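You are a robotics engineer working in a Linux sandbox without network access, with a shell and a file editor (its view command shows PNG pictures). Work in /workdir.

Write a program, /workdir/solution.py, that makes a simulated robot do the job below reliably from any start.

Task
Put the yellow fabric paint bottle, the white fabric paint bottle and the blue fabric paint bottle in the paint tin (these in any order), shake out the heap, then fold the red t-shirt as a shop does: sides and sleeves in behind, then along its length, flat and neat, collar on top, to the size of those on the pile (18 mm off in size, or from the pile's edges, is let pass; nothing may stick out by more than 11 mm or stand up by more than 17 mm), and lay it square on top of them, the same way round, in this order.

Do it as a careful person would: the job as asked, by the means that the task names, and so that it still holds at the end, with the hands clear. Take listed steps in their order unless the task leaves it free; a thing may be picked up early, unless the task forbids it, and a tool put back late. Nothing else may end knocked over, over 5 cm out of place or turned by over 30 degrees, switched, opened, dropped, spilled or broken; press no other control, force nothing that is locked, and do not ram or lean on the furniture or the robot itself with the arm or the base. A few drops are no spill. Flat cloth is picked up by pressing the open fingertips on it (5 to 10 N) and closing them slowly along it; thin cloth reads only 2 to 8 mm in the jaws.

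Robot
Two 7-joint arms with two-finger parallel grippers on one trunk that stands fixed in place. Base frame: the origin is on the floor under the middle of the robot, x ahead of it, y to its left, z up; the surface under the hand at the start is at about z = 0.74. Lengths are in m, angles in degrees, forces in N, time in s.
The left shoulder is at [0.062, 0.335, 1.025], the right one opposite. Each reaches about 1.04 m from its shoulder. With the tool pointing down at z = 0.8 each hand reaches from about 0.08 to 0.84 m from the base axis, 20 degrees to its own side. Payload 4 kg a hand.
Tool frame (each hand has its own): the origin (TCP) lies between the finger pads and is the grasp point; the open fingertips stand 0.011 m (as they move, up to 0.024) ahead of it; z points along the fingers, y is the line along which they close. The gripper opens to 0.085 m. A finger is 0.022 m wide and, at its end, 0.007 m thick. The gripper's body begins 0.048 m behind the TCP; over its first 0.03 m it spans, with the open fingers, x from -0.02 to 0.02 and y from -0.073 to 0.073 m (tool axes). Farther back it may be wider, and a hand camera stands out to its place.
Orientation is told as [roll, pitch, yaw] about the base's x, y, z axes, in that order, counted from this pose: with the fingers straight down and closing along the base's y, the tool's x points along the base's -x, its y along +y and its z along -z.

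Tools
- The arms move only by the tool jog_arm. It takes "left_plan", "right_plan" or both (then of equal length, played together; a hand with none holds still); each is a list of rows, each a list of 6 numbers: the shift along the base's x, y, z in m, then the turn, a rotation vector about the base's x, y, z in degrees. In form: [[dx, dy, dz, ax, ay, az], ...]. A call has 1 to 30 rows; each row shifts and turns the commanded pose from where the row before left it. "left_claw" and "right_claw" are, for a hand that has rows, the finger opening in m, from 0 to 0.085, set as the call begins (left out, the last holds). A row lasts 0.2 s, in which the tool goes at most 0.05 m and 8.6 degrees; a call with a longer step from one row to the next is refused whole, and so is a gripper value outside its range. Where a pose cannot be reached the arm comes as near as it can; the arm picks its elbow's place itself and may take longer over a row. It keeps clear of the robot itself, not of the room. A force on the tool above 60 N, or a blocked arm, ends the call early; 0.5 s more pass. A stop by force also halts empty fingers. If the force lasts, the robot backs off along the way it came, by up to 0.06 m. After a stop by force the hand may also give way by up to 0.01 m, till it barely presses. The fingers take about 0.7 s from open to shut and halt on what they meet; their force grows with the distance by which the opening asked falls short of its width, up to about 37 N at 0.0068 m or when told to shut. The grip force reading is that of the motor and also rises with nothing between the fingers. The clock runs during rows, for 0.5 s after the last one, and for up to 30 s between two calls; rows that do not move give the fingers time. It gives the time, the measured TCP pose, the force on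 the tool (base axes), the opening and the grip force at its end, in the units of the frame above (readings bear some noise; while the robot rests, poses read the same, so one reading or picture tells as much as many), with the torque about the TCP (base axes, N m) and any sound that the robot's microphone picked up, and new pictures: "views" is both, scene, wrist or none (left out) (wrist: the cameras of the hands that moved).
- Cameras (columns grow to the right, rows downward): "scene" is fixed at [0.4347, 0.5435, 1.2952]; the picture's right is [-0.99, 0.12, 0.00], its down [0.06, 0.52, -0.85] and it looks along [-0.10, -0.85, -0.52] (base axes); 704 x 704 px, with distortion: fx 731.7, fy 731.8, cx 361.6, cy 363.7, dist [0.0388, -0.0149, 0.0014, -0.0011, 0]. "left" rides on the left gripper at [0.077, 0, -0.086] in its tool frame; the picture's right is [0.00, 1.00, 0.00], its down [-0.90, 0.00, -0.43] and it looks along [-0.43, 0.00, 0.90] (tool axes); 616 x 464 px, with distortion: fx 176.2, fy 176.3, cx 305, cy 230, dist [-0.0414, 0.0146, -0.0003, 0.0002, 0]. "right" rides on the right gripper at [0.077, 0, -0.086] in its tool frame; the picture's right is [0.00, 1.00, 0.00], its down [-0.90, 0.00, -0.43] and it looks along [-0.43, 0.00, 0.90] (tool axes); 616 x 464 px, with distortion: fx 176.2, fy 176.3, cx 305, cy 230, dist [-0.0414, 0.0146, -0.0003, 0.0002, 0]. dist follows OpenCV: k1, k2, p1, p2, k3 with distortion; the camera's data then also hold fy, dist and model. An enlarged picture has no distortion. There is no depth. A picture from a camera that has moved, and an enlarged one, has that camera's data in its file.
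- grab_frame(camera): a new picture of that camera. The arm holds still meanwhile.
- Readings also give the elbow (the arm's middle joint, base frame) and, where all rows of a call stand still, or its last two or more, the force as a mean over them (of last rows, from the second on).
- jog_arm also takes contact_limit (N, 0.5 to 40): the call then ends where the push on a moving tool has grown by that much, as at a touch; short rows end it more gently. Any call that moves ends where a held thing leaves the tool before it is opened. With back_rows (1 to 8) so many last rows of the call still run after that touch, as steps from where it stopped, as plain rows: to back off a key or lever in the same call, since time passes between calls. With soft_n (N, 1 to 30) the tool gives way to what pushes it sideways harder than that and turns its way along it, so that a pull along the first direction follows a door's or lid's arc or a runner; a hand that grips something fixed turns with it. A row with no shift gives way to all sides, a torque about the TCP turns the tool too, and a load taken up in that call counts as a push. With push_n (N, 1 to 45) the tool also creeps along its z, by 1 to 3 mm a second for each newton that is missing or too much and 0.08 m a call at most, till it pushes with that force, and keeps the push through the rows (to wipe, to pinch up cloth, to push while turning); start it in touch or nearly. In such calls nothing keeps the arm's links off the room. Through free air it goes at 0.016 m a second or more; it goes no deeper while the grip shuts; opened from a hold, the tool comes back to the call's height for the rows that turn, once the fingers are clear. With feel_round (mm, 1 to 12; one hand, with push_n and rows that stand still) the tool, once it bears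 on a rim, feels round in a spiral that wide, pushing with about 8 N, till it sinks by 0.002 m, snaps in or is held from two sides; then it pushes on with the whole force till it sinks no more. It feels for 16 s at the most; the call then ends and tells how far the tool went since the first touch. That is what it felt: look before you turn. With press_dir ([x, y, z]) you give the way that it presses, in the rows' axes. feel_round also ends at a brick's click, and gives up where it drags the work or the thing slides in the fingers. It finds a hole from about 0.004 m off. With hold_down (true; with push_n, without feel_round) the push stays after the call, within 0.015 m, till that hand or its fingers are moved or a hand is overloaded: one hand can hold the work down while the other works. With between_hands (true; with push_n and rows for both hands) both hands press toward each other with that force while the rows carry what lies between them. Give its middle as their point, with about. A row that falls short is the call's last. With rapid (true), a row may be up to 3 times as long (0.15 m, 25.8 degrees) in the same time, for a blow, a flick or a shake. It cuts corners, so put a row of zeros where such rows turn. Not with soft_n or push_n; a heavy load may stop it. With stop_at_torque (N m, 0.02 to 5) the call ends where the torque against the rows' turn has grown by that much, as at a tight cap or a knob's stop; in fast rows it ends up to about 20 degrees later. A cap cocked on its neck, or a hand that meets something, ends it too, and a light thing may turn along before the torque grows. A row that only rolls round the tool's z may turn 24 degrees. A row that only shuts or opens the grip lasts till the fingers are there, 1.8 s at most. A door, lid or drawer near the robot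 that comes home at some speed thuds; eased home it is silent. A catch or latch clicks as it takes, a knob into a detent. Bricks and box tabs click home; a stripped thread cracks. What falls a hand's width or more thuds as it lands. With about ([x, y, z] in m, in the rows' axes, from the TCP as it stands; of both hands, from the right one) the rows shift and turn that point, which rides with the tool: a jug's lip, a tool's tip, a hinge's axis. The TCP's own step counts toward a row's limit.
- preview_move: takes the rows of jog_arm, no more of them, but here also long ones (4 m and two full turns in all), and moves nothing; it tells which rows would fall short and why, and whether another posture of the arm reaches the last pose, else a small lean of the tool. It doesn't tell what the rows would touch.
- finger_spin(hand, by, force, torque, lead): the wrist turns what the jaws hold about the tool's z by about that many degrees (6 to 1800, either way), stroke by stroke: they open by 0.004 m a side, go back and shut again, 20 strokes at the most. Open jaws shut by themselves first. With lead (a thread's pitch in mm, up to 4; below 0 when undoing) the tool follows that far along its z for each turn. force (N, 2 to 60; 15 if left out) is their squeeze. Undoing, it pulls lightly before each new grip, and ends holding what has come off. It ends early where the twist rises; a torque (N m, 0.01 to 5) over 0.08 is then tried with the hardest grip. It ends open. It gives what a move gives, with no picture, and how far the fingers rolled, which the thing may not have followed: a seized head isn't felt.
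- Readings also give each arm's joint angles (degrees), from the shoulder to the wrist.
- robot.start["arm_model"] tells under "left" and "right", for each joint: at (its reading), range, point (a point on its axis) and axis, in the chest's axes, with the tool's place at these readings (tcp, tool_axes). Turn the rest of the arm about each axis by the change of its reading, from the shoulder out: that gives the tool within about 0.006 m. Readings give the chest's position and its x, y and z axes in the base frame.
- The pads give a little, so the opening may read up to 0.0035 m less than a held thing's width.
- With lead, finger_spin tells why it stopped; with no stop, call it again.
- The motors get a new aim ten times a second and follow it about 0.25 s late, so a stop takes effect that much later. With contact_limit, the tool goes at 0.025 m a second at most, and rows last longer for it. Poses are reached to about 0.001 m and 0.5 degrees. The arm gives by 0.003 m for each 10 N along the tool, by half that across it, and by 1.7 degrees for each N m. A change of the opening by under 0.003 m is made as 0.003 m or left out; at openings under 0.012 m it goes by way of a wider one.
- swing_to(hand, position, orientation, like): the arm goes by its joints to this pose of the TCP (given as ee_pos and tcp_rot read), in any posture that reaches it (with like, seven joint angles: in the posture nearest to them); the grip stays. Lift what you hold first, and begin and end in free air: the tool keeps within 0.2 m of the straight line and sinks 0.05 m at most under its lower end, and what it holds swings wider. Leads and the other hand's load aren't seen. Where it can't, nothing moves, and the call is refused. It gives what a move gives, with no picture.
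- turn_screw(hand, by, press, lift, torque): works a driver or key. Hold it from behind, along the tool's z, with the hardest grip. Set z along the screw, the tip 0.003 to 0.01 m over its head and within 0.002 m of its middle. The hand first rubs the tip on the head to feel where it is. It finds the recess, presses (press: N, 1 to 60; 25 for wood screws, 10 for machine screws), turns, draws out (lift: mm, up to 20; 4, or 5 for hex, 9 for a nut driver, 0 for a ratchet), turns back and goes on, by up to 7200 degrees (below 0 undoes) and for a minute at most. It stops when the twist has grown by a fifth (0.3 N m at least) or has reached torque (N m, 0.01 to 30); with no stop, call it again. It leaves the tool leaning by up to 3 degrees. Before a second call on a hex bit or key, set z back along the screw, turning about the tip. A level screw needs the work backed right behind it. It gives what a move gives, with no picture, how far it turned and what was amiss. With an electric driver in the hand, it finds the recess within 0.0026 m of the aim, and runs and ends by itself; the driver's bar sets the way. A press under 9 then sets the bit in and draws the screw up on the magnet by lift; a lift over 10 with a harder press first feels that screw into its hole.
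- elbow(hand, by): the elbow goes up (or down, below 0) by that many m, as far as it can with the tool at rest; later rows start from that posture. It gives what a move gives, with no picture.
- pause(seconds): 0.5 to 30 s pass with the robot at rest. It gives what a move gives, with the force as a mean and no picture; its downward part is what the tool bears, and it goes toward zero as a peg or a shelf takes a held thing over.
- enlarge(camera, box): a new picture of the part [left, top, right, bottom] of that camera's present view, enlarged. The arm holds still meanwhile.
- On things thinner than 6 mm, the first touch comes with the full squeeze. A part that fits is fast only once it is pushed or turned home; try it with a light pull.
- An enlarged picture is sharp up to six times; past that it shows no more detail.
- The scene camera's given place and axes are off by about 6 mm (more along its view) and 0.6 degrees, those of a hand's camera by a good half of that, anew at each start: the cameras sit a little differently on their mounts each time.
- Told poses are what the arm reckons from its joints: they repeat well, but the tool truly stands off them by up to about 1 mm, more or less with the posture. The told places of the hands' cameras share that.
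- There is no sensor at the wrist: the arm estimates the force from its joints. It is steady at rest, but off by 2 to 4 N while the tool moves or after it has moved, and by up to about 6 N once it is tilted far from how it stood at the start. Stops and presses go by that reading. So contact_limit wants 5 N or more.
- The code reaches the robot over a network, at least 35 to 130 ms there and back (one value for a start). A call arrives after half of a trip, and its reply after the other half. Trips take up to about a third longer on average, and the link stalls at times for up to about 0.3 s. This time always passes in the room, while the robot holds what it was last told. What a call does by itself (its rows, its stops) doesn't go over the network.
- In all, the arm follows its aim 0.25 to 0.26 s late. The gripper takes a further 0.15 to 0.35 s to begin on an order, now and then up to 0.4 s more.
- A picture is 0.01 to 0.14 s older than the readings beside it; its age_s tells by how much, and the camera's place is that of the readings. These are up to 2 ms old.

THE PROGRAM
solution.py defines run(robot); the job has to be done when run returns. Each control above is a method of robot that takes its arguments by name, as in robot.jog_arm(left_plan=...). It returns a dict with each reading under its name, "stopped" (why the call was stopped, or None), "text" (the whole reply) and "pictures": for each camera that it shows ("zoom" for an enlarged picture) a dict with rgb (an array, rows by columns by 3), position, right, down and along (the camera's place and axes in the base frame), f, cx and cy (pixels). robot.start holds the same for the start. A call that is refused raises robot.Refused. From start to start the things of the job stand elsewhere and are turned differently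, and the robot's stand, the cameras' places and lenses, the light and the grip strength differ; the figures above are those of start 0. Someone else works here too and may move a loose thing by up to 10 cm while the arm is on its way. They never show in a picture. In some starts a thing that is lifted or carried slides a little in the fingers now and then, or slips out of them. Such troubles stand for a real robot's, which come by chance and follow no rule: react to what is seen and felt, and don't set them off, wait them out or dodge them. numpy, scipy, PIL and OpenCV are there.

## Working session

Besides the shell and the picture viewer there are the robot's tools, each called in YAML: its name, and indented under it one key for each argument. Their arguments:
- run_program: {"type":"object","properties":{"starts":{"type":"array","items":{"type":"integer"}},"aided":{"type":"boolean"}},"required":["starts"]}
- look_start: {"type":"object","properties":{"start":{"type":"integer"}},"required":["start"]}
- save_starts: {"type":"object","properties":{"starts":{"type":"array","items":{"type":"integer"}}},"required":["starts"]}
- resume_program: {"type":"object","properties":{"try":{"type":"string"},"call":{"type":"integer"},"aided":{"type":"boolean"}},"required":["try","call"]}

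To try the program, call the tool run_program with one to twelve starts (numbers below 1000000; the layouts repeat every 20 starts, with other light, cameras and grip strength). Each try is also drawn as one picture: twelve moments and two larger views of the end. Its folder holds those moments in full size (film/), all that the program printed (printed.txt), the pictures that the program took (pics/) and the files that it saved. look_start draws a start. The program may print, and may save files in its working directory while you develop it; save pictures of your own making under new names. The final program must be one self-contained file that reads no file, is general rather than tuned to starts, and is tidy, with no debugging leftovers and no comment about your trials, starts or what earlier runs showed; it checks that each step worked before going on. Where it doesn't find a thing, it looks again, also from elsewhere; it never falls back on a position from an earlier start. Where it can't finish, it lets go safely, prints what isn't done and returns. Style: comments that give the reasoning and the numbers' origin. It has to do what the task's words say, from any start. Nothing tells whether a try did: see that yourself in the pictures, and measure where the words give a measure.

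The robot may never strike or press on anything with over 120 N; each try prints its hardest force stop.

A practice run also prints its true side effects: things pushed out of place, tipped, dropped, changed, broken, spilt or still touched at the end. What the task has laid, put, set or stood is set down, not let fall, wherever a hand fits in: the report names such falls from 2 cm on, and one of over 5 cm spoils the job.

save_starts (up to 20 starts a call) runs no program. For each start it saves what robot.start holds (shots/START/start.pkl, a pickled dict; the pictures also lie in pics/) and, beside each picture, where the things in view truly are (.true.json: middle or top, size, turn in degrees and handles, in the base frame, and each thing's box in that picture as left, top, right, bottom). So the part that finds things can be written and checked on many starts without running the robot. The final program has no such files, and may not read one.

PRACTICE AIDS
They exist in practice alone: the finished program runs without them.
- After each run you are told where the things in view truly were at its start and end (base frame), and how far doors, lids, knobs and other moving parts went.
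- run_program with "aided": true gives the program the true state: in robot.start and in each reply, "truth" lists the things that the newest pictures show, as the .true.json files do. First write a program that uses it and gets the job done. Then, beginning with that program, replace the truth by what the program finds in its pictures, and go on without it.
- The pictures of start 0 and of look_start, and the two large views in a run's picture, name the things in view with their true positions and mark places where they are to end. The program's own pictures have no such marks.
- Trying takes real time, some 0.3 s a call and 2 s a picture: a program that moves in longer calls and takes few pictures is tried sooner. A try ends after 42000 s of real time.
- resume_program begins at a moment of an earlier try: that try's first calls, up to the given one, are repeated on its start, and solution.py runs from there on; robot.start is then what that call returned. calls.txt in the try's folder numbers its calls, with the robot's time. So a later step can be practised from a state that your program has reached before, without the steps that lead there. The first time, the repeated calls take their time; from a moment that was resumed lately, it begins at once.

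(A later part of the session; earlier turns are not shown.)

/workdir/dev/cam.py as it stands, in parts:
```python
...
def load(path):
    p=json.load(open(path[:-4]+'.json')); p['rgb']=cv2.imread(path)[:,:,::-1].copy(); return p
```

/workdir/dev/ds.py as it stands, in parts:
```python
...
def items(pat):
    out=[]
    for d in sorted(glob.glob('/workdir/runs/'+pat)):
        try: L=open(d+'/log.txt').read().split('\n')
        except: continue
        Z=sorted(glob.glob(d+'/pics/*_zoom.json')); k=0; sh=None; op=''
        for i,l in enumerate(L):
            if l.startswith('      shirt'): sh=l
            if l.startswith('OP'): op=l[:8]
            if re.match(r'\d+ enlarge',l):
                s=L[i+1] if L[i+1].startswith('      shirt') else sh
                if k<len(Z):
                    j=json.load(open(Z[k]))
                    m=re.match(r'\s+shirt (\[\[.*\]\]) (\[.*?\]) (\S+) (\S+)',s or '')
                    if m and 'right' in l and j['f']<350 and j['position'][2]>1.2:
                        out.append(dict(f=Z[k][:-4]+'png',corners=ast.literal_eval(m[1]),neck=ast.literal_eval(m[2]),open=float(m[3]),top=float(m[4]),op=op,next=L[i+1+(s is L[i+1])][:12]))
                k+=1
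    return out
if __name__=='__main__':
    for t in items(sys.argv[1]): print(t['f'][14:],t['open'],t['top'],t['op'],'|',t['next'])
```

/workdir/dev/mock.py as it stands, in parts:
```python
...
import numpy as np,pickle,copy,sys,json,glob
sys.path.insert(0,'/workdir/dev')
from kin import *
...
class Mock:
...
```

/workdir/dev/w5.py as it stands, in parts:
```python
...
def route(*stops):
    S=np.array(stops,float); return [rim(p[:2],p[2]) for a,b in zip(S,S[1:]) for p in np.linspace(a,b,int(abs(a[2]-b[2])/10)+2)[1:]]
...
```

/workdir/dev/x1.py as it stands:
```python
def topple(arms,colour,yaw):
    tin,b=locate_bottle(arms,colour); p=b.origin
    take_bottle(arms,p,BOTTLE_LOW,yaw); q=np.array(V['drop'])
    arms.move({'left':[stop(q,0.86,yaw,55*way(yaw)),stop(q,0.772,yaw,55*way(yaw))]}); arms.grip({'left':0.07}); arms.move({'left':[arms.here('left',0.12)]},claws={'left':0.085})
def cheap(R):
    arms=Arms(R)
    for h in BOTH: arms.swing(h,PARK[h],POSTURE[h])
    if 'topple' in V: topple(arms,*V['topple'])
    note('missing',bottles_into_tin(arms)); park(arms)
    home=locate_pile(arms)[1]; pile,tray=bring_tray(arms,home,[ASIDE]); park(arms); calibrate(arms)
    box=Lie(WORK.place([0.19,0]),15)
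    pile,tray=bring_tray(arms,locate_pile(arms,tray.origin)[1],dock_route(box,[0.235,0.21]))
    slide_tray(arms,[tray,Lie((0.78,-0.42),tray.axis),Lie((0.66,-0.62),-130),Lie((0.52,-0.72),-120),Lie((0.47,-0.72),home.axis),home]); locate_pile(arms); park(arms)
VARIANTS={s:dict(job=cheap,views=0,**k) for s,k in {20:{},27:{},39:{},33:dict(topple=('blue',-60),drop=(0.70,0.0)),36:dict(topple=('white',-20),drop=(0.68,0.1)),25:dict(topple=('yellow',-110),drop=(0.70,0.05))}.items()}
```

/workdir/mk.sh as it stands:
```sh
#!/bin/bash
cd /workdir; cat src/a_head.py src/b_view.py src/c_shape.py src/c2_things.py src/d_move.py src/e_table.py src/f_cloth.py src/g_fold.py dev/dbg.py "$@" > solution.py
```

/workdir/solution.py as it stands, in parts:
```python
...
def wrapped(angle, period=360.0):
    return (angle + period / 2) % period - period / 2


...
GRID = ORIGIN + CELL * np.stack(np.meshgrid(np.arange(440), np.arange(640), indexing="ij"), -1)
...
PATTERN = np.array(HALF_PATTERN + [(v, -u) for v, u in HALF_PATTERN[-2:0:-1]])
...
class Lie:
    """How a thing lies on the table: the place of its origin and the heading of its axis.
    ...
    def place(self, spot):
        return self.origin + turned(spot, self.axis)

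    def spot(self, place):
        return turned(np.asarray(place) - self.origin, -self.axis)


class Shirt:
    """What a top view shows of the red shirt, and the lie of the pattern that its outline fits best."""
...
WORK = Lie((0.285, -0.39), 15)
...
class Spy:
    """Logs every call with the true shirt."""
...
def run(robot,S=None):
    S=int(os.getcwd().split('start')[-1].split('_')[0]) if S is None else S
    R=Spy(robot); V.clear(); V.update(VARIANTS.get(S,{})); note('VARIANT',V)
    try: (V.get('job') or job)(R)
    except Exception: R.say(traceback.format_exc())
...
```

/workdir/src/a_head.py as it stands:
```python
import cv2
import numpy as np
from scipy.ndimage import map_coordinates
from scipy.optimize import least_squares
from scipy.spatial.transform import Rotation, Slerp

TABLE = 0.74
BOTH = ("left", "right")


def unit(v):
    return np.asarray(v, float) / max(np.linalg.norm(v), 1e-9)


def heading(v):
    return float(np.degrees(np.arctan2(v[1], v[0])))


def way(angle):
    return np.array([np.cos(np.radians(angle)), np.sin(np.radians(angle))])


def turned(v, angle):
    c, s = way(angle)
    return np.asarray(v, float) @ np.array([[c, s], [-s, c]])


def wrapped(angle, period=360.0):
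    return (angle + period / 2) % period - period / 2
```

```bash
cd /workdir; cat > dev/t6.py <<'E'
import sys,os; sys.path[:0]=['/workdir','/workdir/dev']; os.chdir('/tmp')
from mock import *; import solution as so, cv2
from cam import load
from solution import Lie,WORK,PATTERN
def poly(P):
    m=np.zeros(so.GRID.shape[:2]+(3,),np.uint8); cv2.fillPoly(m,[np.round((np.array(P)-so.ORIGIN)[:,::-1]/so.CELL).astype(np.int32)],(150,50,50)); return m
def tv(f,flip=False):
    v=TV(load('/workdir/runs/'+f+'_zoom.png'),0.745)
    if flip:  # as if laid away from the robot
        s=so.Shirt(v); q=Lie((0.37+0.08,-0.20-0.247),18).spot(s.outline); return poly(Lie((0.68,-0.39),0).place(q*[-1,1]))
    return v
TV=so.top_view
def go(S,verbose=False,home=Lie((0.42,-0.7),21),D='007_start2/pics/056'):
    open('log.txt','w'); m=Mock(1,verbose); v=so.VARIANTS[S]
    cut=lambda lo,hi,L=WORK:poly(L.place(np.clip(PATTERN,lo,hi)))
    T=poly(Lie(WORK.place([0,-v.get('shift',0)]),15).place(PATTERN)); C=cut([0,-1],[0.36,1],Lie(WORK.place([0.22,-0.04]),15) if v.get('low') else Lie((0.35,-0.39),0)); heap=tv('007_start0/pics/038'); tail=tv('007_start0/pics/045')
    half=cut([0,-1],[1,.105]); strip=cut([0,-.105],[1,.105]); pk=cut([0,-.105],[.235,.105],Lie(WORK.place([0.015,0]),15)); laid=cut([0,-.105],[.235,.105],Lie(WORK.place([0.32,0]),15))
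    seq=[heap,tail,tail,tv(D,True),C,T,half,half,strip,pk,pk,pk,laid]+[laid]*4
    so.top_view=lambda *a:seq.pop(0)
    tray=[home]; st=so.slide_tray; ST=getattr(so,'ST',st); so.ST=ST
    def slide(arms,route): ST(arms,route); tray[0]=route[-1]; routes.append(route)
    routes=[]; so.slide_tray=slide; so.find_pile=lambda p:tray[0]; so.find_tray=lambda p,g:tray[0]; so.mount_error=lambda p:np.zeros(6); so.bottles_into_tin=lambda a:[]
    say=so.Spy.say
    so.run(m,S); print('start',S,v,'t=%.0f'%m.t,'calls',m.n,'issues',m.issues)
    os.system("grep -v '^[0-9]* [a-z]' log.txt | cut -c1-200" if verbose else "grep -A20 Traceback log.txt; grep ^OP log.txt|cut -c1-100"); return routes
if __name__=='__main__':
    R=go(int(sys.argv[1]),True)
    for S in sys.argv[2:]: go(int(S))
    import itertools
    for r in R[1:]:
        L=np.array([[*l.origin,so.wrapped(l.axis+80)-80] for l in r]); P=np.concatenate([np.linspace(a,b,20) for a,b in zip(L,L[1:])])
        pk=WORK.place([[v,u] for v in np.linspace(0.01,.25,10) for u in(-.11,0,.11)]); gi=np.array([[0.87,y] for y in np.linspace(-.88,-.62,8)])
        d=lambda Q:min(np.linalg.norm(np.maximum(abs(Lie(p[:2],p[2]).spot(Q))-so.TRAY_SIZE/2,0),axis=1).min() for p in P)
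        C=np.concatenate([Lie(p[:2],p[2]).place(so.TRAY_SIZE/2*[[1,1],[1,-1],[-1,1],[-1,-1]]) for p in P])
        print('packet',d(pk).round(3),'gingham',d(gi).round(3),'board',d(np.array([[0.45,-0.1],[0.54,-0.1],[0.63,-0.1],[0.63,0]])).round(3),C.min(0).round(3),C.max(0).round(3))
E
cat > dev/w6.py <<'E'
VARIANTS={20:dict(low=1,ramp=0.05),27:dict(shift=0.13,drift=0.10,order=-1,ramp=0.09,tw=0.05),22:dict(order=1,cw=0.05,ci=0.012,ramp=0.13,tw=0.03)}
E
./mk.sh dev/w6.py; python3 dev/t6.py 27 20 22 2>&1 | cut -c1-170
```

```text
  swing left [17. 22.  2. 84. -1. 75. -1.] 0.0
  swing right [-0. 11.  0. 71. -0. 93.  0.] 0.0
  #3 t=7.0 rows=2 err=0.000 v=0 clr=0.211 rightwrist-upper l[17, 22, 2, 84, -1, 75, -1] r[0, 11, 0, 71, 0, 93, 0]
  #4 t=9.6 rows=10 err=0.000 v=34 clr=0.211 rightwrist-upper r[-41, 23, 17, 67, -7, 91, 56]
  #5 t=13.5 rows=16 err=0.000 v=32 clr=0.101 rightgrip-table r[-36, 54, -8, 72, 8, 55, 138]
  #6 t=14.3 rows=1 err=0.000 v=8 clr=0.086 rightgrip-table r[-36, 55, -8, 72, 8, 53, 138]
  #7 t=16.1 rows=1 err=0.000 v=0 clr=0.086 rightgrip-table r[-36, 55, -8, 72, 8, 53, 138]
  #8 t=17.9 rows=6 err=0.000 v=50 clr=0.084 rightgrip-table r[-49, 71, -4, 35, 4, 71, 137]
  #9 t=19.7 rows=1 err=0.000 v=0 clr=0.084 rightgrip-table r[-49, 71, -4, 35, 4, 71, 137]
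  #10 t=20.9 rows=3 err=0.000 v=18 clr=0.127 rightgrip-table r[-49, 61, -4, 34, 4, 79, 137]
  #11 t=23.9 rows=12 err=0.000 v=33 clr=0.204 rightwrist-upper r[-61, 42, 11, 35, -8, 103, 68]
  #12 t=26.2 rows=8 err=0.000 v=89 clr=0.210 rightwrist-upper l[17, 22, 2, 84, -1, 75, -1] r[-6, 11, -8, 71, 2, 93, -1]
  #13 t=28.4 rows=8 err=0.000 v=69 clr=0.211 rightwrist-upper r[2, 11, 2, 71, -1, 93, -84]
  #14 t=31.9 rows=14 err=0.000 v=69 clr=0.211 rightwrist-upper r[-14, 12, -18, 71, 4, 93, 81]
  #15 t=34.2 rows=8 err=0.000 v=69 clr=0.211 rightwrist-upper r[-6, 11, -8, 71, 2, 93, -1]
  #16 t=37.6 rows=13 err=0.000 v=44 clr=0.083 rightgrip-table r[11, 38, 1, 115, -2, 27, -88]
  #17 t=38.8 rows=3 err=0.000 v=0 clr=0.083 rightgrip-table r[11, 38, 1, 115, -2, 27, -88]
  #18 t=40.6 rows=1 err=0.000 v=0 clr=0.083 rightgrip-table r[11, 38, 1, 115, -2, 27, -88]
  #19 t=43.4 rows=11 err=0.000 v=93 clr=0.158 rightgrip-table l[7, 18, 5, 80, -1, 82, 13] r[24, 21, 1, 37, -1, 69, -104]
  #20 t=44.8 rows=4 err=0.000 v=121 clr=0.211 rightwrist-upper r[24, 21, 1, 37, -1, 69, -104]
  #21 t=49.0 rows=18 err=0.000 v=42 clr=0.179 rightgrip-table l[33, 38, -4, 61, 1, 65, 0] r[-29, 44, 4, 75, -3, 61, -48]
  #22 t=50.9 rows=6 err=0.000 v=25 clr=0.119 rightgrip-table l[18, 22, 2, 84, -1, 75, 0] r[-29, 49, 3, 78, -3, 53, -47]
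  #23 t=52.7 rows=1 err=0.000 v=0 clr=0.119 rightgrip-table r[-29, 49, 3, 78, -3, 53, -47]
  #24 t=53.5 rows=1 err=0.000 v=29 clr=0.164 rightgrip-table r[-29, 45, 4, 76, -3, 59, -47]
  #25 t=58.7 rows=23 err=0.000 v=30 clr=0.083 rightgrip-table r[-2, 59, -34, 74, 35, 57, 52]
  #26 t=59.9 rows=3 err=0.000 v=0 clr=0.083 rightgrip-table r[-2, 59, -34, 74, 35, 57, 52]
  #27 t=61.7 rows=1 err=0.000 v=0 clr=0.083 rightgrip-table r[-2, 59, -34, 74, 35, 57, 52]
  #28 t=64.3 rows=10 err=0.000 v=89 clr=0.157 rightgrip-table l[7, 18, 5, 80, -2, 82, 13] r[6, 25, -44, 36, 30, 72, 56]
  #29 t=65.7 rows=4 err=0.000 v=121 clr=0.211 rightwrist-upper r[6, 25, -44, 36, 30, 72, 56]
  #30 t=69.9 rows=18 err=0.000 v=42 clr=0.179 rightgrip-table l[33, 38, -3, 61, 1, 65, 0] r[-50, 50, -38, 74, 31, 67, 99]
  #31 t=72.0 rows=7 err=0.000 v=59 clr=0.081 leftgrip-table l[41, 70, -2, 39, 2, 60, -1]
  #32 t=73.2 rows=3 err=0.000 v=0 clr=0.081 leftgrip-table l[41, 70, -2, 39, 2, 60, -1]
  #33 t=75.0 rows=1 err=0.000 v=0 clr=0.081 leftgrip-table l[41, 70, -2, 39, 2, 60, -1]
  #34 t=77.6 rows=10 err=0.000 v=49 clr=0.099 leftfore-post l[65, 29, -3, 44, 1, 101, -34] r[-92, 12, -52, 72, 10, 100, 142]
  #35 t=79.0 rows=4 err=0.000 v=73 clr=0.099 leftfore-post l[65, 29, -3, 44, 1, 101, -34] r[-92, 12, -52, 72, 10, 100, 142]
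  #36 t=82.2 rows=13 err=0.000 v=53 clr=0.088 leftgrip-table l[38, 70, -1, 38, 1, 55, -6] r[-35, 71, -36, 41, 35, 75, 111]
  #37 t=84.0 rows=1 err=0.000 v=0 clr=0.088 leftgrip-table l[38, 70, -1, 38, 1, 55, -6] r[-35, 71, -36, 41, 35, 75, 111]
  #38 t=84.8 rows=1 err=0.000 v=24 clr=0.132 leftgrip-table l[38, 65, -1, 40, 1, 57, -6] r[-35, 68, -37, 39, 34, 80, 112]
  #39 t=87.2 rows=9 err=0.000 v=100 clr=0.192 leftgrip-table l[18, 22, 2, 84, -1, 75, -1] r[-22, 13, -30, 70, 7, 93, -6]
  #40 t=90.3 rows=12 err=0.000 v=46 clr=0.083 leftgrip-table l[54, 63, -9, 54, 9, 63, -4] r[-30, 67, -15, 46, 15, 68, -6]
  #41 t=91.5 rows=3 err=0.000 v=0 clr=0.083 leftgrip-table l[54, 63, -9, 54, 9, 63, -4] r[-30, 67, -15, 46, 15, 68, -6]
  #42 t=93.3 rows=1 err=0.000 v=0 clr=0.083 leftgrip-table l[54, 63, -9, 54, 9, 63, -4] r[-30, 67, -15, 46, 15, 68, -6]
  #43 t=95.9 rows=10 err=0.000 v=54 clr=0.116 leftfore-post l[58, 29, -19, 44, 10, 102, 22] r[-61, 8, -9, 72, 1, 99, -7]
  #44 t=97.3 rows=4 err=0.000 v=73 clr=0.116 leftfore-post l[58, 29, -19, 44, 10, 102, 22] r[-61, 8, -9, 72, 1, 99, -7]
  #45 t=100.5 rows=13 err=0.000 v=54 clr=0.079 leftgrip-table l[34, 70, -14, 39, 16, 56, 49] r[-29, 68, -10, 41, 10, 72, -37]
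  #46 t=102.3 rows=1 err=0.000 v=0 clr=0.079 leftgrip-table l[34, 70, -14, 39, 16, 56, 49] r[-29, 68, -10, 41, 10, 72, -37]
  #47 t=103.1 rows=1 err=0.000 v=26 clr=0.123 leftgrip-table l[34, 66, -15, 41, 15, 58, 49] r[-28, 65, -10, 38, 9, 77, -37]
  #48 t=105.3 rows=8 err=0.000 v=80 clr=0.180 leftgrip-table l[16, 22, -1, 84, 0, 75, -2] r[-22, 13, -30, 70, 7, 93, -6]
  #49 t=108.8 rows=14 err=0.000 v=43 clr=0.083 leftgrip-table l[55, 62, -17, 59, 17, 62, 19] r[-38, 36, -3, 121, 5, 23, -59]
  #50 t=110.0 rows=3 err=0.000 v=0 clr=0.083 leftgrip-table l[55, 62, -17, 59, 17, 62, 19] r[-38, 36, -3, 121, 5, 23, -59]
  #51 t=111.8 rows=1 err=0.000 v=0 clr=0.083 leftgrip-table l[55, 62, -17, 59, 17, 62, 19] r[-38, 36, -3, 121, 5, 23, -59]
  #52 t=115.0 rows=13 err=0.000 v=91 clr=0.142 Lcam-Rbox l[26, 39, -17, 38, 17, 42, 36] r[-10, 36, -10, 36, 8, 53, -71]
  #53 t=116.4 rows=4 err=0.000 v=77 clr=0.184 rightgrip-wall l[26, 39, -17, 38, 17, 42, 36] r[-10, 36, -10, 36, 8, 53, -71]
  #54 t=120.6 rows=18 err=0.000 v=87 clr=0.050 Lfore-Rupper l[74, 69, -8, 38, 20, 68, -8] r[-64, 41, -16, 108, 3, 28, -25]
  #55 t=122.4 rows=1 err=0.000 v=0 clr=0.050 Lfore-Rupper l[74, 69, -8, 38, 20, 68, -8] r[-64, 41, -16, 108, 3, 28, -25]
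  #56 t=123.2 rows=1 err=0.000 v=33 clr=0.046 Lfore-Rupper l[74, 66, -8, 39, 19, 71, -8] r[-66, 36, -18, 107, 2, 35, -25]
  #57 t=125.6 rows=9 err=0.000 v=101 clr=0.060 leftupper-post l[20, 22, 5, 84, -2, 75, 0] r[-33, 16, -47, 70, 12, 94, -11]
  swing right [-0. 11.  0. 71. -0. 93.  0.] 0.0
  #59 t=129.7 rows=2 err=0.000 v=58 clr=0.203 rightwrist-upper r[-15, 25, 5, 50, -2, 103, 19]
  #60 t=130.6 rows=1 err=0.000 v=48 clr=0.204 rightwrist-upper r[-6, 23, 4, 53, -1, 103, 9]
  #61 t=131.7 rows=2 err=0.000 v=88 clr=0.211 rightwrist-upper l[20, 22, 5, 84, -2, 75, 0] r[1, 11, 1, 71, 0, 93, 0]
  #62 t=134.7 rows=12 err=0.000 v=58 clr=0.083 leftgrip-table l[53, 69, 13, 40, -1, 65, -64] r[-3, 31, 1, 140, 2, 15, 17]
  #63 t=135.9 rows=3 err=0.000 v=0 clr=0.083 leftgrip-table l[53, 69, 13, 40, -1, 65, -64] r[-3, 31, 1, 140, 2, 15, 17]
  #64 t=137.7 rows=1 err=0.000 v=0 clr=0.083 leftgrip-table l[53, 69, 13, 40, -1, 65, -64] r[-3, 31, 1, 140, 2, 15, 17]
  #65 t=139.3 rows=5 err=0.000 v=40 clr=0.099 rightwrist-upper l[42, 58, 6, 60, -6, 62, -51] r[25, 26, 2, 140, -3, 20, -5]
  #66 t=141.9 rows=10 err=0.000 v=73 clr=0.054 rightgrip-table l[51, 72, 6, 40, -9, 38, -61] r[-41, 44, -17, 125, -14, 41, 54]
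  #67 t=143.7 rows=1 err=0.000 v=0 clr=0.054 rightgrip-table l[51, 72, 6, 40, -9, 38, -61] r[-41, 44, -17, 125, -14, 41, 54]
  #68 t=144.5 rows=1 err=0.000 v=45 clr=0.094 rightgrip-table l[52, 66, 6, 45, -8, 38, -61] r[-43, 38, -17, 122, -13, 50, 53]
  #69 t=146.7 rows=8 err=0.000 v=82 clr=0.147 Lbox-Rcam l[15, 22, -3, 83, 1, 75, -2] r[-18, 12, -24, 70, 5, 93, -5]
  #70 t=149.6 rows=11 err=0.000 v=43 clr=0.083 rightgrip-table r[-42, 35, -8, 123, 12, 22, 40]
  #71 t=150.8 rows=3 err=0.000 v=0 clr=0.083 rightgrip-table r[-42, 35, -8, 123, 12, 22, 40]
  #72 t=152.6 rows=1 err=0.000 v=0 clr=0.083 rightgrip-table r[-42, 35, -8, 123, 12, 22, 40]
  #73 t=154.2 rows=5 err=0.000 v=119 clr=0.072 rightgrip-table r[24, 36, 32, 140, 25, 9, -8]
  #74 t=156.0 rows=1 err=0.000 v=0 clr=0.072 rightgrip-table r[24, 36, 32, 140, 25, 9, -8]
  #75 t=156.8 rows=1 err=0.000 v=59 clr=0.107 rightwrist-upper r[27, 27, 31, 139, 24, 21, -7]
  #76 t=158.6 rows=6 err=0.000 v=106 clr=0.132 rightwrist-upper l[15, 22, -3, 83, 1, 75, -2] r[25, 11, 34, 72, -7, 94, 7]
  #77 t=161.5 rows=11 err=0.000 v=38 clr=0.083 rightgrip-table r[-10, 64, 26, 55, -26, 66, 48]
  #78 t=162.7 rows=3 err=0.000 v=0 clr=0.083 rightgrip-tableVARIANT {'shift': 0.13, 'drift': 0.1, 'order': -1, 'ramp': 0.09, 'tw': 0.05}
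missing []
pile (([ 0.42, -0.7 ]), 21.0) (([ 0.42, -0.7 ]), 21.0)
pile (([ 0.39 , -0.865]), 0.0) (([ 0.39 , -0.865]), 0.0)
mount [0. 0. 0. 0. 0. 0.]
STATE 0.028 [ 0.137 -0.233] 4.0     0.00 0.00 0.09 [[0.0, 0.0, 0.0, -0.029, -0.091], [0.0, 0.0, 0.0, -0.245, -0.207]]
OP heap
tail [ 0.624 -0.178] 0.459
tail [ 0.624 -0.178] 0.459
STATE 0.102 [ 0.825 -0.18 ] -138.2  YOKE   0.00 0.15 1.00 [[0.0, -0.093, 0.031, 0.146, 0.238], [0.0, -0.19, -0.183, -0.256, -0.205]]
OP cuffs {'left': ([ 0.40616301, -0.22314734]), 'right': ([ 0.67297619, -0.61091667])}
STATE 0.143 [ 0.346 -0.39 ] 0.0 HEM    1.00 1.00 0.00 [[0.174, 0.174, 0.176, 0.258, 0.0], [-0.174, -0.174, -0.176, -0.258, 0.0]]
OP hem {'left': ([ 0.349, -0.217]), 'right': ([ 0.349, -0.563])}
STATE 0.181 [ 0.319 -0.516] 15.2 HEM YOKE  FLAT 1.00 1.00 1.00 [[0.176, 0.176, 0.178, 0.26, 0.21], [-0.175, -0.176, -0.177, -0.262, -0.208]]
STEREO flat
left spots {'left': ([0.337, 0.253]), 'right': ([0.02161338, 0.16333657])}
LEFT 0.141 [ 0.285 -0.393] 14.8  YOKE   0.83 0.50 0.88 [[0.112, 0.112, 0.113, 0.113, 0.113], [-0.172, -0.173, -0.173, -0.256, -0.206]]
right spot [ 0.02245758 -0.15950414] -0.11115263600445115
RIGHT 0.141 [ 0.285 -0.393] 14.8  YOKE   0.83 0.50 0.88 [[0.112, 0.112, 0.113, 0.113, 0.113], [-0.172, -0.173, -0.173, -0.256, -0.206]]
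right spot [ 0.337 -0.253] -0.11115263600445115
RIGHT 0.101 [ 0.285 -0.393] 14.8  YOKE   0.64 0.00 0.70 [[0.112, 0.112, 0.113, 0.113, 0.113], [-0.106, -0.105, -0.105, -0.103, -0.104]]
STEREO strip
STRIP [ 0.285 -0.39 ] 15.1 [[0.109, 0.109, 0.109, 0.109, 0.109, 0.109, 0.109, 0.108, 0.108, 0.108, 0.108, 0.108, 0.109], [-0.109, -0.109, -0.109, -0.109, -0.109, -0.109, 
HEM [0.012 0.012 0.012 0.013 0.013 0.013 0.013 0.012 0.013] [[0.109, 0.109, 0.109], [-0.108, -0.108, -0.108]]
PACKET [ 0.413 -0.356] 14.9 [0.245 0.22 ]
STEREO packet
pile (([ 0.39 , -0.865]), 0.0) (([ 0.39 , -0.865]), 0.0)
pile (([ 0.7148, -0.275 ]), (-165.1)) (([ 0.7148, -0.275 ]), (-165.1))
drag spots {'left': ([0.10418231, 0.08311775]), 'right': ([ 0.10440737, -0.08280401])}
LAID [-0.007  0.   ] 0.1 [0.245 0.22 ] [-0.129 -0.108] [0.114 0.109]
STEREO laid
STEREO home
OP heap
OP cuffs {'left': ([ 0.40616301, -0.22314734]), 'right': ([ 0.67297619, -0.61091667])}
OP hem {'left': ([ 0.463, -0.205]), 'right': ([ 0.551, -0.539])}
OP heap
OP cuffs {'left': ([ 0.40616301, -0.22314734]), 'right': ([ 0.67297619, -0.61091667])}
OP hem {'left': ([ 0.349, -0.217]), 'right': ([ 0.349, -0.563])}
 r[-10, 64, 26, 55, -26, 66, 48]
  #79 t=164.5 rows=1 err=0.000 v=0 clr=0.083 rightgrip-table r[-10, 64, 26, 55, -26, 66, 48]
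  #80 t=167.5 rows=12 err=0.000 v=38 clr=0.055 rightgrip-table r[51, 63, 48, 86, -9, 47, -1]
  #81 t=169.3 rows=1 err=0.000 v=0 clr=0.055 rightgrip-table r[51, 63, 48, 86, -9, 47, -1]
  #82 t=170.1 rows=1 err=0.000 v=25 clr=0.094 rightgrip-table r[53, 59, 49, 84, -8, 52, -1]
  #83 t=171.9 rows=6 err=0.000 v=66 clr=0.148 rightupper-post l[15, 22, -3, 83, 1, 75, -2] r[41, 14, 58, 72, -14, 95, 13]
  swing right [-0. 11.  0. 71. -0. 93.  0.] 0.0
  #85 t=175.8 rows=1 err=0.000 v=33 clr=0.208 rightwrist-upper r[-5, 10, 2, 72, 0, 98, 7]
  #86 t=176.7 rows=1 err=0.000 v=64 clr=0.208 rightwrist-upper r[4, 10, -2, 72, 0, 98, -6]
  #87 t=177.8 rows=2 err=0.000 v=30 clr=0.211 rightwrist-upper l[15, 22, -3, 83, 1, 75, -2] r[0, 11, 0, 71, 0, 93, 0]
  #88 t=180.8 rows=12 err=0.000 v=49 clr=0.078 leftgrip-table l[27, 73, -21, 40, 1, 48, 45] r[-4, 68, 12, 42, -21, 75, -60]
  #89 t=182.0 rows=3 err=0.000 v=0 clr=0.078 leftgrip-table l[27, 73, -21, 40, 1, 48, 45] r[-4, 68, 12, 42, -21, 75, -60]
  #90 t=183.8 rows=1 err=0.000 v=0 clr=0.078 leftgrip-table l[27, 73, -21, 40, 1, 48, 45] r[-4, 68, 12, 42, -21, 75, -60]
  #91 t=186.6 rows=11 err=0.000 v=57 clr=0.089 Lcam-Rbox l[51, 42, -11, 78, 6, 35, 14] r[-26, 23, 6, 109, -30, 52, -24]
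  #92 t=188.3 rows=5 err=0.000 v=38 clr=0.084 rightgrip-table l[67, 49, -2, 90, 8, 14, 0] r[-44, 34, 0, 127, -43, 30, 9]
  #93 t=190.1 rows=1 err=0.000 v=0 clr=0.084 rightgrip-table l[67, 49, -2, 90, 8, 14, 0] r[-44, 34, 0, 127, -43, 30, 9]
  #94 t=190.9 rows=1 err=0.000 v=42 clr=0.091 leftupper-post l[66, 44, -2, 92, 8, 18, 1] r[-43, 28, 4, 126, -37, 38, 3]
  #95 t=193.1 rows=8 err=0.000 v=74 clr=0.100 leftfore-post l[23, 22, 9, 84, -4, 75, 2] r[-10, 11, -13, 71, 3, 93, -2]
  #96 t=194.7 rows=5 err=0.000 v=42 clr=0.188 rightwrist-upper r[-16, -5, -9, 101, -1, 84, 7]
  #97 t=195.6 rows=1 err=0.000 v=34 clr=0.194 rightwrist-upper r[-19, -4, -5, 100, 0, 84, 14]
  #98 t=196.5 rows=1 err=0.000 v=75 clr=0.190 rightwrist-upper r[-13, -5, -14, 100, -1, 84, -1]
  #99 t=199.8 rows=13 err=0.000 v=65 clr=0.190 rightwrist-upper r[-60, 42, 17, 35, -12, 103, 70]
  #100 t=203.3 rows=14 err=0.000 v=32 clr=0.099 rightgrip-table r[-47, 70, 2, 34, -2, 73, 139]
  #101 t=204.1 rows=1 err=0.000 v=8 clr=0.084 rightgrip-table r[-47, 71, 2, 35, -2, 71, 139]
  #102 t=205.9 rows=1 err=0.000 v=0 clr=0.084 rightgrip-table r[-47, 71, 2, 35, -2, 71, 139]
  #103 t=212.5 rows=30 err=0.000 v=37 clr=0.080 rightgrip-table r[-8, 66, 23, 47, -22, 70, -6]
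  #104 t=214.5 rows=7 err=0.000 v=54 clr=0.086 rightgrip-table r[21, 49, 32, 94, -33, 47, -50]
  #105 t=216.3 rows=1 err=0.000 v=0 clr=0.086 rightgrip-table r[21, 49, 32, 94, -33, 47, -50]
  #106 t=217.5 rows=3 err=0.000 v=29 clr=0.129 rightgrip-table r[24, 38, 38, 88, -25, 63, -56]
  #107 t=220.1 rows=10 err=0.000 v=44 clr=0.203 rightwrist-upper r[12, 41, 22, 37, -14, 104, 1]
  #108 t=222.4 rows=8 err=0.000 v=76 clr=0.189 rightwrist-upper r[20, -6, 23, 101, 2, 84, 2]
  #109 t=225.5 rows=12 err=0.000 v=30 clr=0.063 Lcam-Rbox l[45, 59, -10, 66, -1, 37, 27] r[2, 49, 29, 94, -38, 54, -30]
  #110 t=226.7 rows=3 err=0.000 v=0 clr=0.063 Lcam-Rbox l[45, 59, -10, 66, -1, 37, 27] r[2, 49, 29, 94, -38, 54, -30]
  #111 t=228.5 rows=1 err=0.000 v=0 clr=0.063 Lcam-Rbox l[45, 59, -10, 66, -1, 37, 27] r[2, 49, 29, 94, -38, 54, -30]
  #112 t=231.9 rows=14 err=0.000 v=55 clr=0.063 Lcam-Rbox l[25, 71, -16, 38, -4, 39, 52] r[3, 68, 30, 37, -41, 70, -57]
  #113 t=233.7 rows=1 err=0.000 v=0 clr=0.089 Lcam-Rbox l[25, 71, -16, 38, -4, 39, 52] r[3, 68, 30, 37, -41, 70, -57]
  #114 t=234.5 rows=1 err=0.000 v=28 clr=0.109 Lcam-Rbox l[23, 66, -16, 43, -4, 39, 52] r[3, 65, 31, 36, -41, 74, -58]
  #115 t=236.5 rows=7 err=0.000 v=73 clr=0.117 Lcam-Rbox l[20, 22, 5, 84, -2, 75, 0] r[20, 11, 26, 72, -5, 93, 5]
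  #116 t=238.1 rows=5 err=0.000 v=63 clr=0.203 rightwrist-upper r[13, 41, 24, 37, -16, 104, 2]
  #117 t=239.0 rows=1 err=0.000 v=20 clr=0.203 rightwrist-upper r[10, 40, 24, 38, -16, 103, 6]
  #118 t=239.9 rows=1 err=0.000 v=41 clr=0.203 rightwrist-upper r[17, 41, 24, 36, -16, 104, -2]
  #119 t=241.0 rows=2 err=0.000 v=20 clr=0.203 rightwrist-upper r[13, 41, 24, 37, -16, 104, 2]
  #120 t=244.1 rows=12 err=0.000 v=41 clr=0.101 rightgrip-table r[22, 48, 34, 94, -34, 49, -49]
  #121 t=244.9 rows=1 err=0.000 v=9 clr=0.086 rightgrip-table r[22, 49, 33, 94, -35, 47, -48]
  #122 t=246.7 rows=1 err=0.000 v=0 clr=0.086 rightgrip-table r[22, 49, 33, 94, -35, 47, -48]
  #123 t=253.3 rows=30 err=0.000 v=39 clr=0.086 rightgrip-table r[-34, 57, -12, 68, 12, 56, 132]
  #124 t=254.1 rows=1 err=0.000 v=20 clr=0.086 rightgrip-table r[-38, 55, -12, 72, 12, 54, 135]
  #125 t=255.9 rows=1 err=0.000 v=0 clr=0.086 rightgrip-table r[-38, 55, -12, 72, 12, 54, 135]
  #126 t=257.1 rows=3 err=0.000 v=29 clr=0.129 rightgrip-table r[-39, 46, -13, 65, 10, 70, 137]
  #127 t=259.3 rows=8 err=0.000 v=49 clr=0.211 rightwrist-upper r[-48, 26, 13, 63, -6, 92, 60]
  #128 t=260.2 rows=1 err=0.000 v=69 clr=0.211 rightwrist-upper r[-41, 17, 12, 76, -3, 88, 53]
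  #129 t=262.1 rows=6 err=0.000 v=57 clr=0.211 rightwrist-upper l[20, 22, 5, 84, -2, 75, 0] r[-5, 11, -6, 71, 1, 93, -1]
start 27 {'shift': 0.13, 'drift': 0.1, 'order': -1, 'ramp': 0.09, 'tw': 0.05} t=262 calls 129 issues []
start 20 {'low': 1, 'ramp': 0.05} t=256 calls 127 issues []
start 22 {'order': 1, 'cw': 0.05, 'ci': 0.012, 'ramp': 0.13, 'tw': 0.03} t=264 calls 129 issues []
packet 0.036 gingham 0.053 board 0.056 [ 0.233 -1.   ] [ 0.987 -0.092]
packet 0.0 gingham 0.12 board 0.056 [ 0.227 -0.882] [ 0.899 -0.105]
```

```bash
cd /workdir; ./mk.sh dev/x1.py
```

```text
(no output)
```

run_program:
  starts: [20,27,39,33,36,25]
  aided: true

```text
start 20: the program ran to its end; ended at 210 s after 116 calls; force stops 0; side effects: none; picture: runs/012_start20/film.png
truly, at the start (base frame, m): fabric paint bottle middle [0.499, 0.059, 0.784], turned -86.0 degrees; paint tin top [0.387, 0.006, 0.744], turned -86.0 degrees; fabric paint bottle middle [0.511, -0.03, 0.784], turned -86.0 degrees; fabric paint bottle middle [0.587, 0.021, 0.784], turned -86.0 degrees; red t-shirt middle [0.485, -0.362, 0.777], its own corners (two of the hem, then the upper outer ends) [[0.497, -0.43, 0.742], [0.468, -0.385, 0.742], [0.475, -0.252, 0.741], [0.548, -0.376, 0.745]], the middle of its top edge [0.492, -0.328, 0.798], 16% lying open; paint tin middle [0.387, 0.006, 0.757], turned -86.0 degrees
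truly, at the end (base frame, m): fabric paint bottle middle [0.384, 0.05, 0.783], turned -81.0 degrees; paint tin top [0.387, 0.006, 0.744], turned -86.0 degrees; fabric paint bottle middle [0.387, 0.01, 0.783], turned -85.0 degrees; fabric paint bottle middle [0.389, -0.03, 0.783], turned -86.0 degrees; red t-shirt middle [0.485, -0.362, 0.777], its own corners (two of the hem, then the upper outer ends) [[0.497, -0.43, 0.742], [0.468, -0.385, 0.742], [0.475, -0.252, 0.741], [0.548, -0.376, 0.745]], the middle of its top edge [0.492, -0.328, 0.798], 16% lying open; mixing board middle [0.542, 0.017, 0.742], turned -86.0 degrees; paint tin middle [0.387, 0.006, 0.757], turned -86.0 degrees
truly, parts that move: blue gift mailer left wall top turns from 90 (shut) to 0 (open) degrees: 0 at the start, 0 to 0 on the way, 0 at the end; blue gift mailer left inner wall turns from 90 (shut) to 0 (open) degrees: 0 at the start, 0 to 0 on the way, 0 at the end

start 27: the program ran to its end; ended at 184 s after 104 calls; force stops 0; side effects: none; picture: runs/012_start27/film.png
truly, at the start (base frame, m): fabric paint bottle middle [0.496, 0.028, 0.784], turned -84.0 degrees; paint tin top [0.37, -0.046, 0.744], turned -76.0 degrees; fabric paint bottle middle [0.51, -0.061, 0.784], turned -84.0 degrees; fabric paint bottle middle [0.585, -0.008, 0.784], turned -84.0 degrees; red t-shirt middle [0.484, -0.34, 0.775], its own corners (two of the hem, then the upper outer ends) [[0.404, -0.335, 0.742], [0.479, -0.317, 0.741], [0.501, -0.438, 0.741], [0.423, -0.267, 0.743]], the middle of its top edge [0.575, -0.393, 0.741], 17% lying open; mixing board middle [0.54, -0.013, 0.742], turned -84.0 degrees; paint tin middle [0.37, -0.046, 0.757], turned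 -76.0 degrees; folded green t-shirt middle [0.437, -0.669, 0.777], turned -96.0 degrees
truly, at the end (base frame, m): fabric paint bottle middle [0.36, -0.01, 0.783], turned -84.0 degrees; paint tin top [0.37, -0.046, 0.744], turned -76.0 degrees; fabric paint bottle middle [0.37, -0.05, 0.783], turned -85.0 degrees; fabric paint bottle middle [0.38, -0.087, 0.783], turned -85.0 degrees; red t-shirt middle [0.484, -0.34, 0.775], its own corners (two of the hem, then the upper outer ends) [[0.404, -0.335, 0.742], [0.479, -0.317, 0.741], [0.501, -0.438, 0.741], [0.423, -0.267, 0.743]], the middle of its top edge [0.562, -0.403, 0.742], 17% lying open; mixing board middle [0.54, -0.013, 0.742], turned -84.0 degrees; paint tin middle [0.37, -0.046, 0.757], turned -76.0 degrees

start 39: the program ran to its end; ended at 185 s after 105 calls; force stops 0; side effects: none; picture: runs/012_start39/film.png
truly, at the start (base frame, m): fabric paint bottle middle [0.497, 0.06, 0.784], turned -88.0 degrees; paint tin top [0.348, -0.069, 0.744], turned -64.0 degrees; fabric paint bottle middle [0.505, -0.03, 0.784], turned -88.0 degrees; fabric paint bottle middle [0.583, 0.017, 0.784], turned -88.0 degrees; red t-shirt middle [0.485, -0.362, 0.777], its own corners (two of the hem, then the upper outer ends) [[0.497, -0.43, 0.742], [0.468, -0.385, 0.742], [0.475, -0.252, 0.741], [0.548, -0.376, 0.745]], the middle of its top edge [0.492, -0.328, 0.798], 16% lying open; paint tin middle [0.348, -0.069, 0.757], turned -64.0 degrees
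truly, at the end (base frame, m): fabric paint bottle middle [0.333, -0.028, 0.783], turned -89.0 degrees; fabric paint bottle middle [0.352, -0.065, 0.783], turned -91.0 degrees; fabric paint bottle middle [0.367, -0.102, 0.783], turned -91.0 degrees; red t-shirt middle [0.485, -0.362, 0.777], its own corners (two of the hem, then the upper outer ends) [[0.497, -0.43, 0.742], [0.468, -0.385, 0.742], [0.475, -0.252, 0.741], [0.548, -0.376, 0.745]], the middle of its top edge [0.492, -0.328, 0.798], 16% lying open; mixing board middle [0.538, 0.016, 0.742], turned -88.0 degrees; paint tin middle [0.348, -0.069, 0.757], turned -64.0 degrees
truly, parts that move: blue gift mailer left inner wall turns from 90 (shut) to 0 (open) degrees: 0 at the start, 0 to 0 on the way, 0 at the end

start 33: the program ran to its end; ended at 295 s after 181 calls; force stops 0; side effects: none; picture: runs/012_start33/film.png
truly, at the start (base frame, m): fabric paint bottle middle [0.5, 0.06, 0.784], turned -90.0 degrees; paint tin top [0.37, -0.06, 0.744], turned -111.0 degrees; fabric paint bottle middle [0.505, -0.03, 0.784], turned -90.0 degrees; fabric paint bottle middle [0.585, 0.015, 0.784], turned -90.0 degrees; red t-shirt middle [0.484, -0.34, 0.775], its own corners (two of the hem, then the upper outer ends) [[0.404, -0.335, 0.742], [0.479, -0.317, 0.741], [0.501, -0.438, 0.741], [0.423, -0.267, 0.743]], the middle of its top edge [0.575, -0.393, 0.741], 17% lying open; mixing board middle [0.54, 0.015, 0.742], turned -90.0 degrees; paint tin middle [0.37, -0.06, 0.757], turned -111.0 degrees; folded green t-shirt middle [0.432, -0.716, 0.777], turned -98.0 degrees; folded blue t-shirt middle [0.439, -0.722, 0.756], turned -99.0 degrees; shirt tray middle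 [0.436, -0.716, 0.747], turned -98.0 degrees
truly, at the end (base frame, m): fabric paint bottle middle [0.38, -0.028, 0.783], turned -86.0 degrees; paint tin top [0.37, -0.06, 0.744], turned -111.0 degrees; fabric paint bottle middle [0.366, -0.065, 0.783], turned -90.0 degrees; fabric paint bottle middle [0.689, 0.079, 0.755], turned 63.0 degrees; red t-shirt middle [0.484, -0.34, 0.775], its own corners (two of the hem, then the upper outer ends) [[0.404, -0.335, 0.742], [0.479, -0.317, 0.741], [0.501, -0.438, 0.741], [0.423, -0.267, 0.743]], the middle of its top edge [0.562, -0.403, 0.742], 17% lying open; mixing board middle [0.54, 0.015, 0.742], turned -90.0 degrees; paint tin middle [0.37, -0.06, 0.757], turned -111.0 degrees

start 36: the program ran to its end; ended at 276 s after 164 calls; force stops 0; side effects: none; picture: runs/012_start36/film.png
truly, at the start (base frame, m): fabric paint bottle middle [0.491, 0.06, 0.784], turned -77.0 degrees; paint tin top [0.346, -0.051, 0.744], turned -118.0 degrees; fabric paint bottle middle [0.516, -0.027, 0.784], turned -77.0 degrees; fabric paint bottle middle [0.584, 0.035, 0.784], turned -77.0 degrees; red t-shirt middle [0.466, -0.36, 0.775], its own corners (two of the hem, then the upper outer ends) [[0.547, -0.365, 0.742], [0.471, -0.383, 0.741], [0.449, -0.262, 0.741], [0.527, -0.433, 0.743]], the middle of its top edge [0.375, -0.307, 0.741], 17% lying open; mixing board middle [0.54, 0.025, 0.742], turned -77.0 degrees; paint tin middle [0.346, -0.051, 0.757], turned -118.0 degrees
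truly, at the end (base frame, m): fabric paint bottle middle [0.364, -0.017, 0.783], turned -62.0 degrees; paint tin top [0.346, -0.051, 0.744], turned -118.0 degrees; fabric paint bottle middle [0.665, 0.111, 0.755], turned -110.0 degrees; fabric paint bottle middle [0.328, -0.086, 0.783], turned -77.0 degrees; red t-shirt middle [0.466, -0.36, 0.775], its own corners (two of the hem, then the upper outer ends) [[0.547, -0.365, 0.742], [0.471, -0.383, 0.741], [0.449, -0.262, 0.741], [0.527, -0.433, 0.743]], the middle of its top edge [0.375, -0.307, 0.741], 17% lying open; mixing board middle [0.54, 0.025, 0.742], turned -77.0 degrees; paint tin middle [0.346, -0.051, 0.757], turned -118.0 degrees

start 25: the program ran to its end; ended at 389 s after 228 calls; force stops 0; side effects: paint yellow was dropped, not set down; picture: runs/012_start25/film.png
truly, at the start (base frame, m): fabric paint bottle middle [0.493, 0.029, 0.784], turned -87.0 degrees; paint tin top [0.344, 0.018, 0.744], turned -112.0 degrees; fabric paint bottle middle [0.503, -0.06, 0.784], turned -87.0 degrees; fabric paint bottle middle [0.581, -0.011, 0.784], turned -87.0 degrees; red t-shirt middle [0.485, -0.362, 0.777], its own corners (two of the hem, then the upper outer ends) [[0.497, -0.43, 0.742], [0.468, -0.385, 0.742], [0.475, -0.252, 0.741], [0.548, -0.376, 0.745]], the middle of its top edge [0.492, -0.328, 0.798], 16% lying open; mixing board middle [0.536, -0.013, 0.742], turned -87.0 degrees; paint tin middle [0.344, 0.018, 0.757], turned -112.0 degrees
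truly, at the end (base frame, m): fabric paint bottle middle [0.672, 0.065, 0.755], turned 84.0 degrees; paint tin top [0.344, 0.018, 0.744], turned -112.0 degrees; fabric paint bottle middle [0.348, 0.017, 0.783], turned -84.0 degrees; fabric paint bottle middle [0.333, -0.021, 0.783], turned -179.0 degrees; red t-shirt middle [0.485, -0.362, 0.777], its own corners (two of the hem, then the upper outer ends) [[0.497, -0.43, 0.742], [0.468, -0.385, 0.742], [0.475, -0.252, 0.741], [0.548, -0.376, 0.745]], the middle of its top edge [0.492, -0.328, 0.798], 16% lying open; mixing board middle [0.536, -0.014, 0.742], turned -87.0 degrees; paint tin middle [0.344, 0.018, 0.757], turned -112.0 degrees
truly, parts that move: door lever turns from 0 (shut) to 40 (open) degrees: -0 at the start, -0 to -0 on the way, -0 at the end
```

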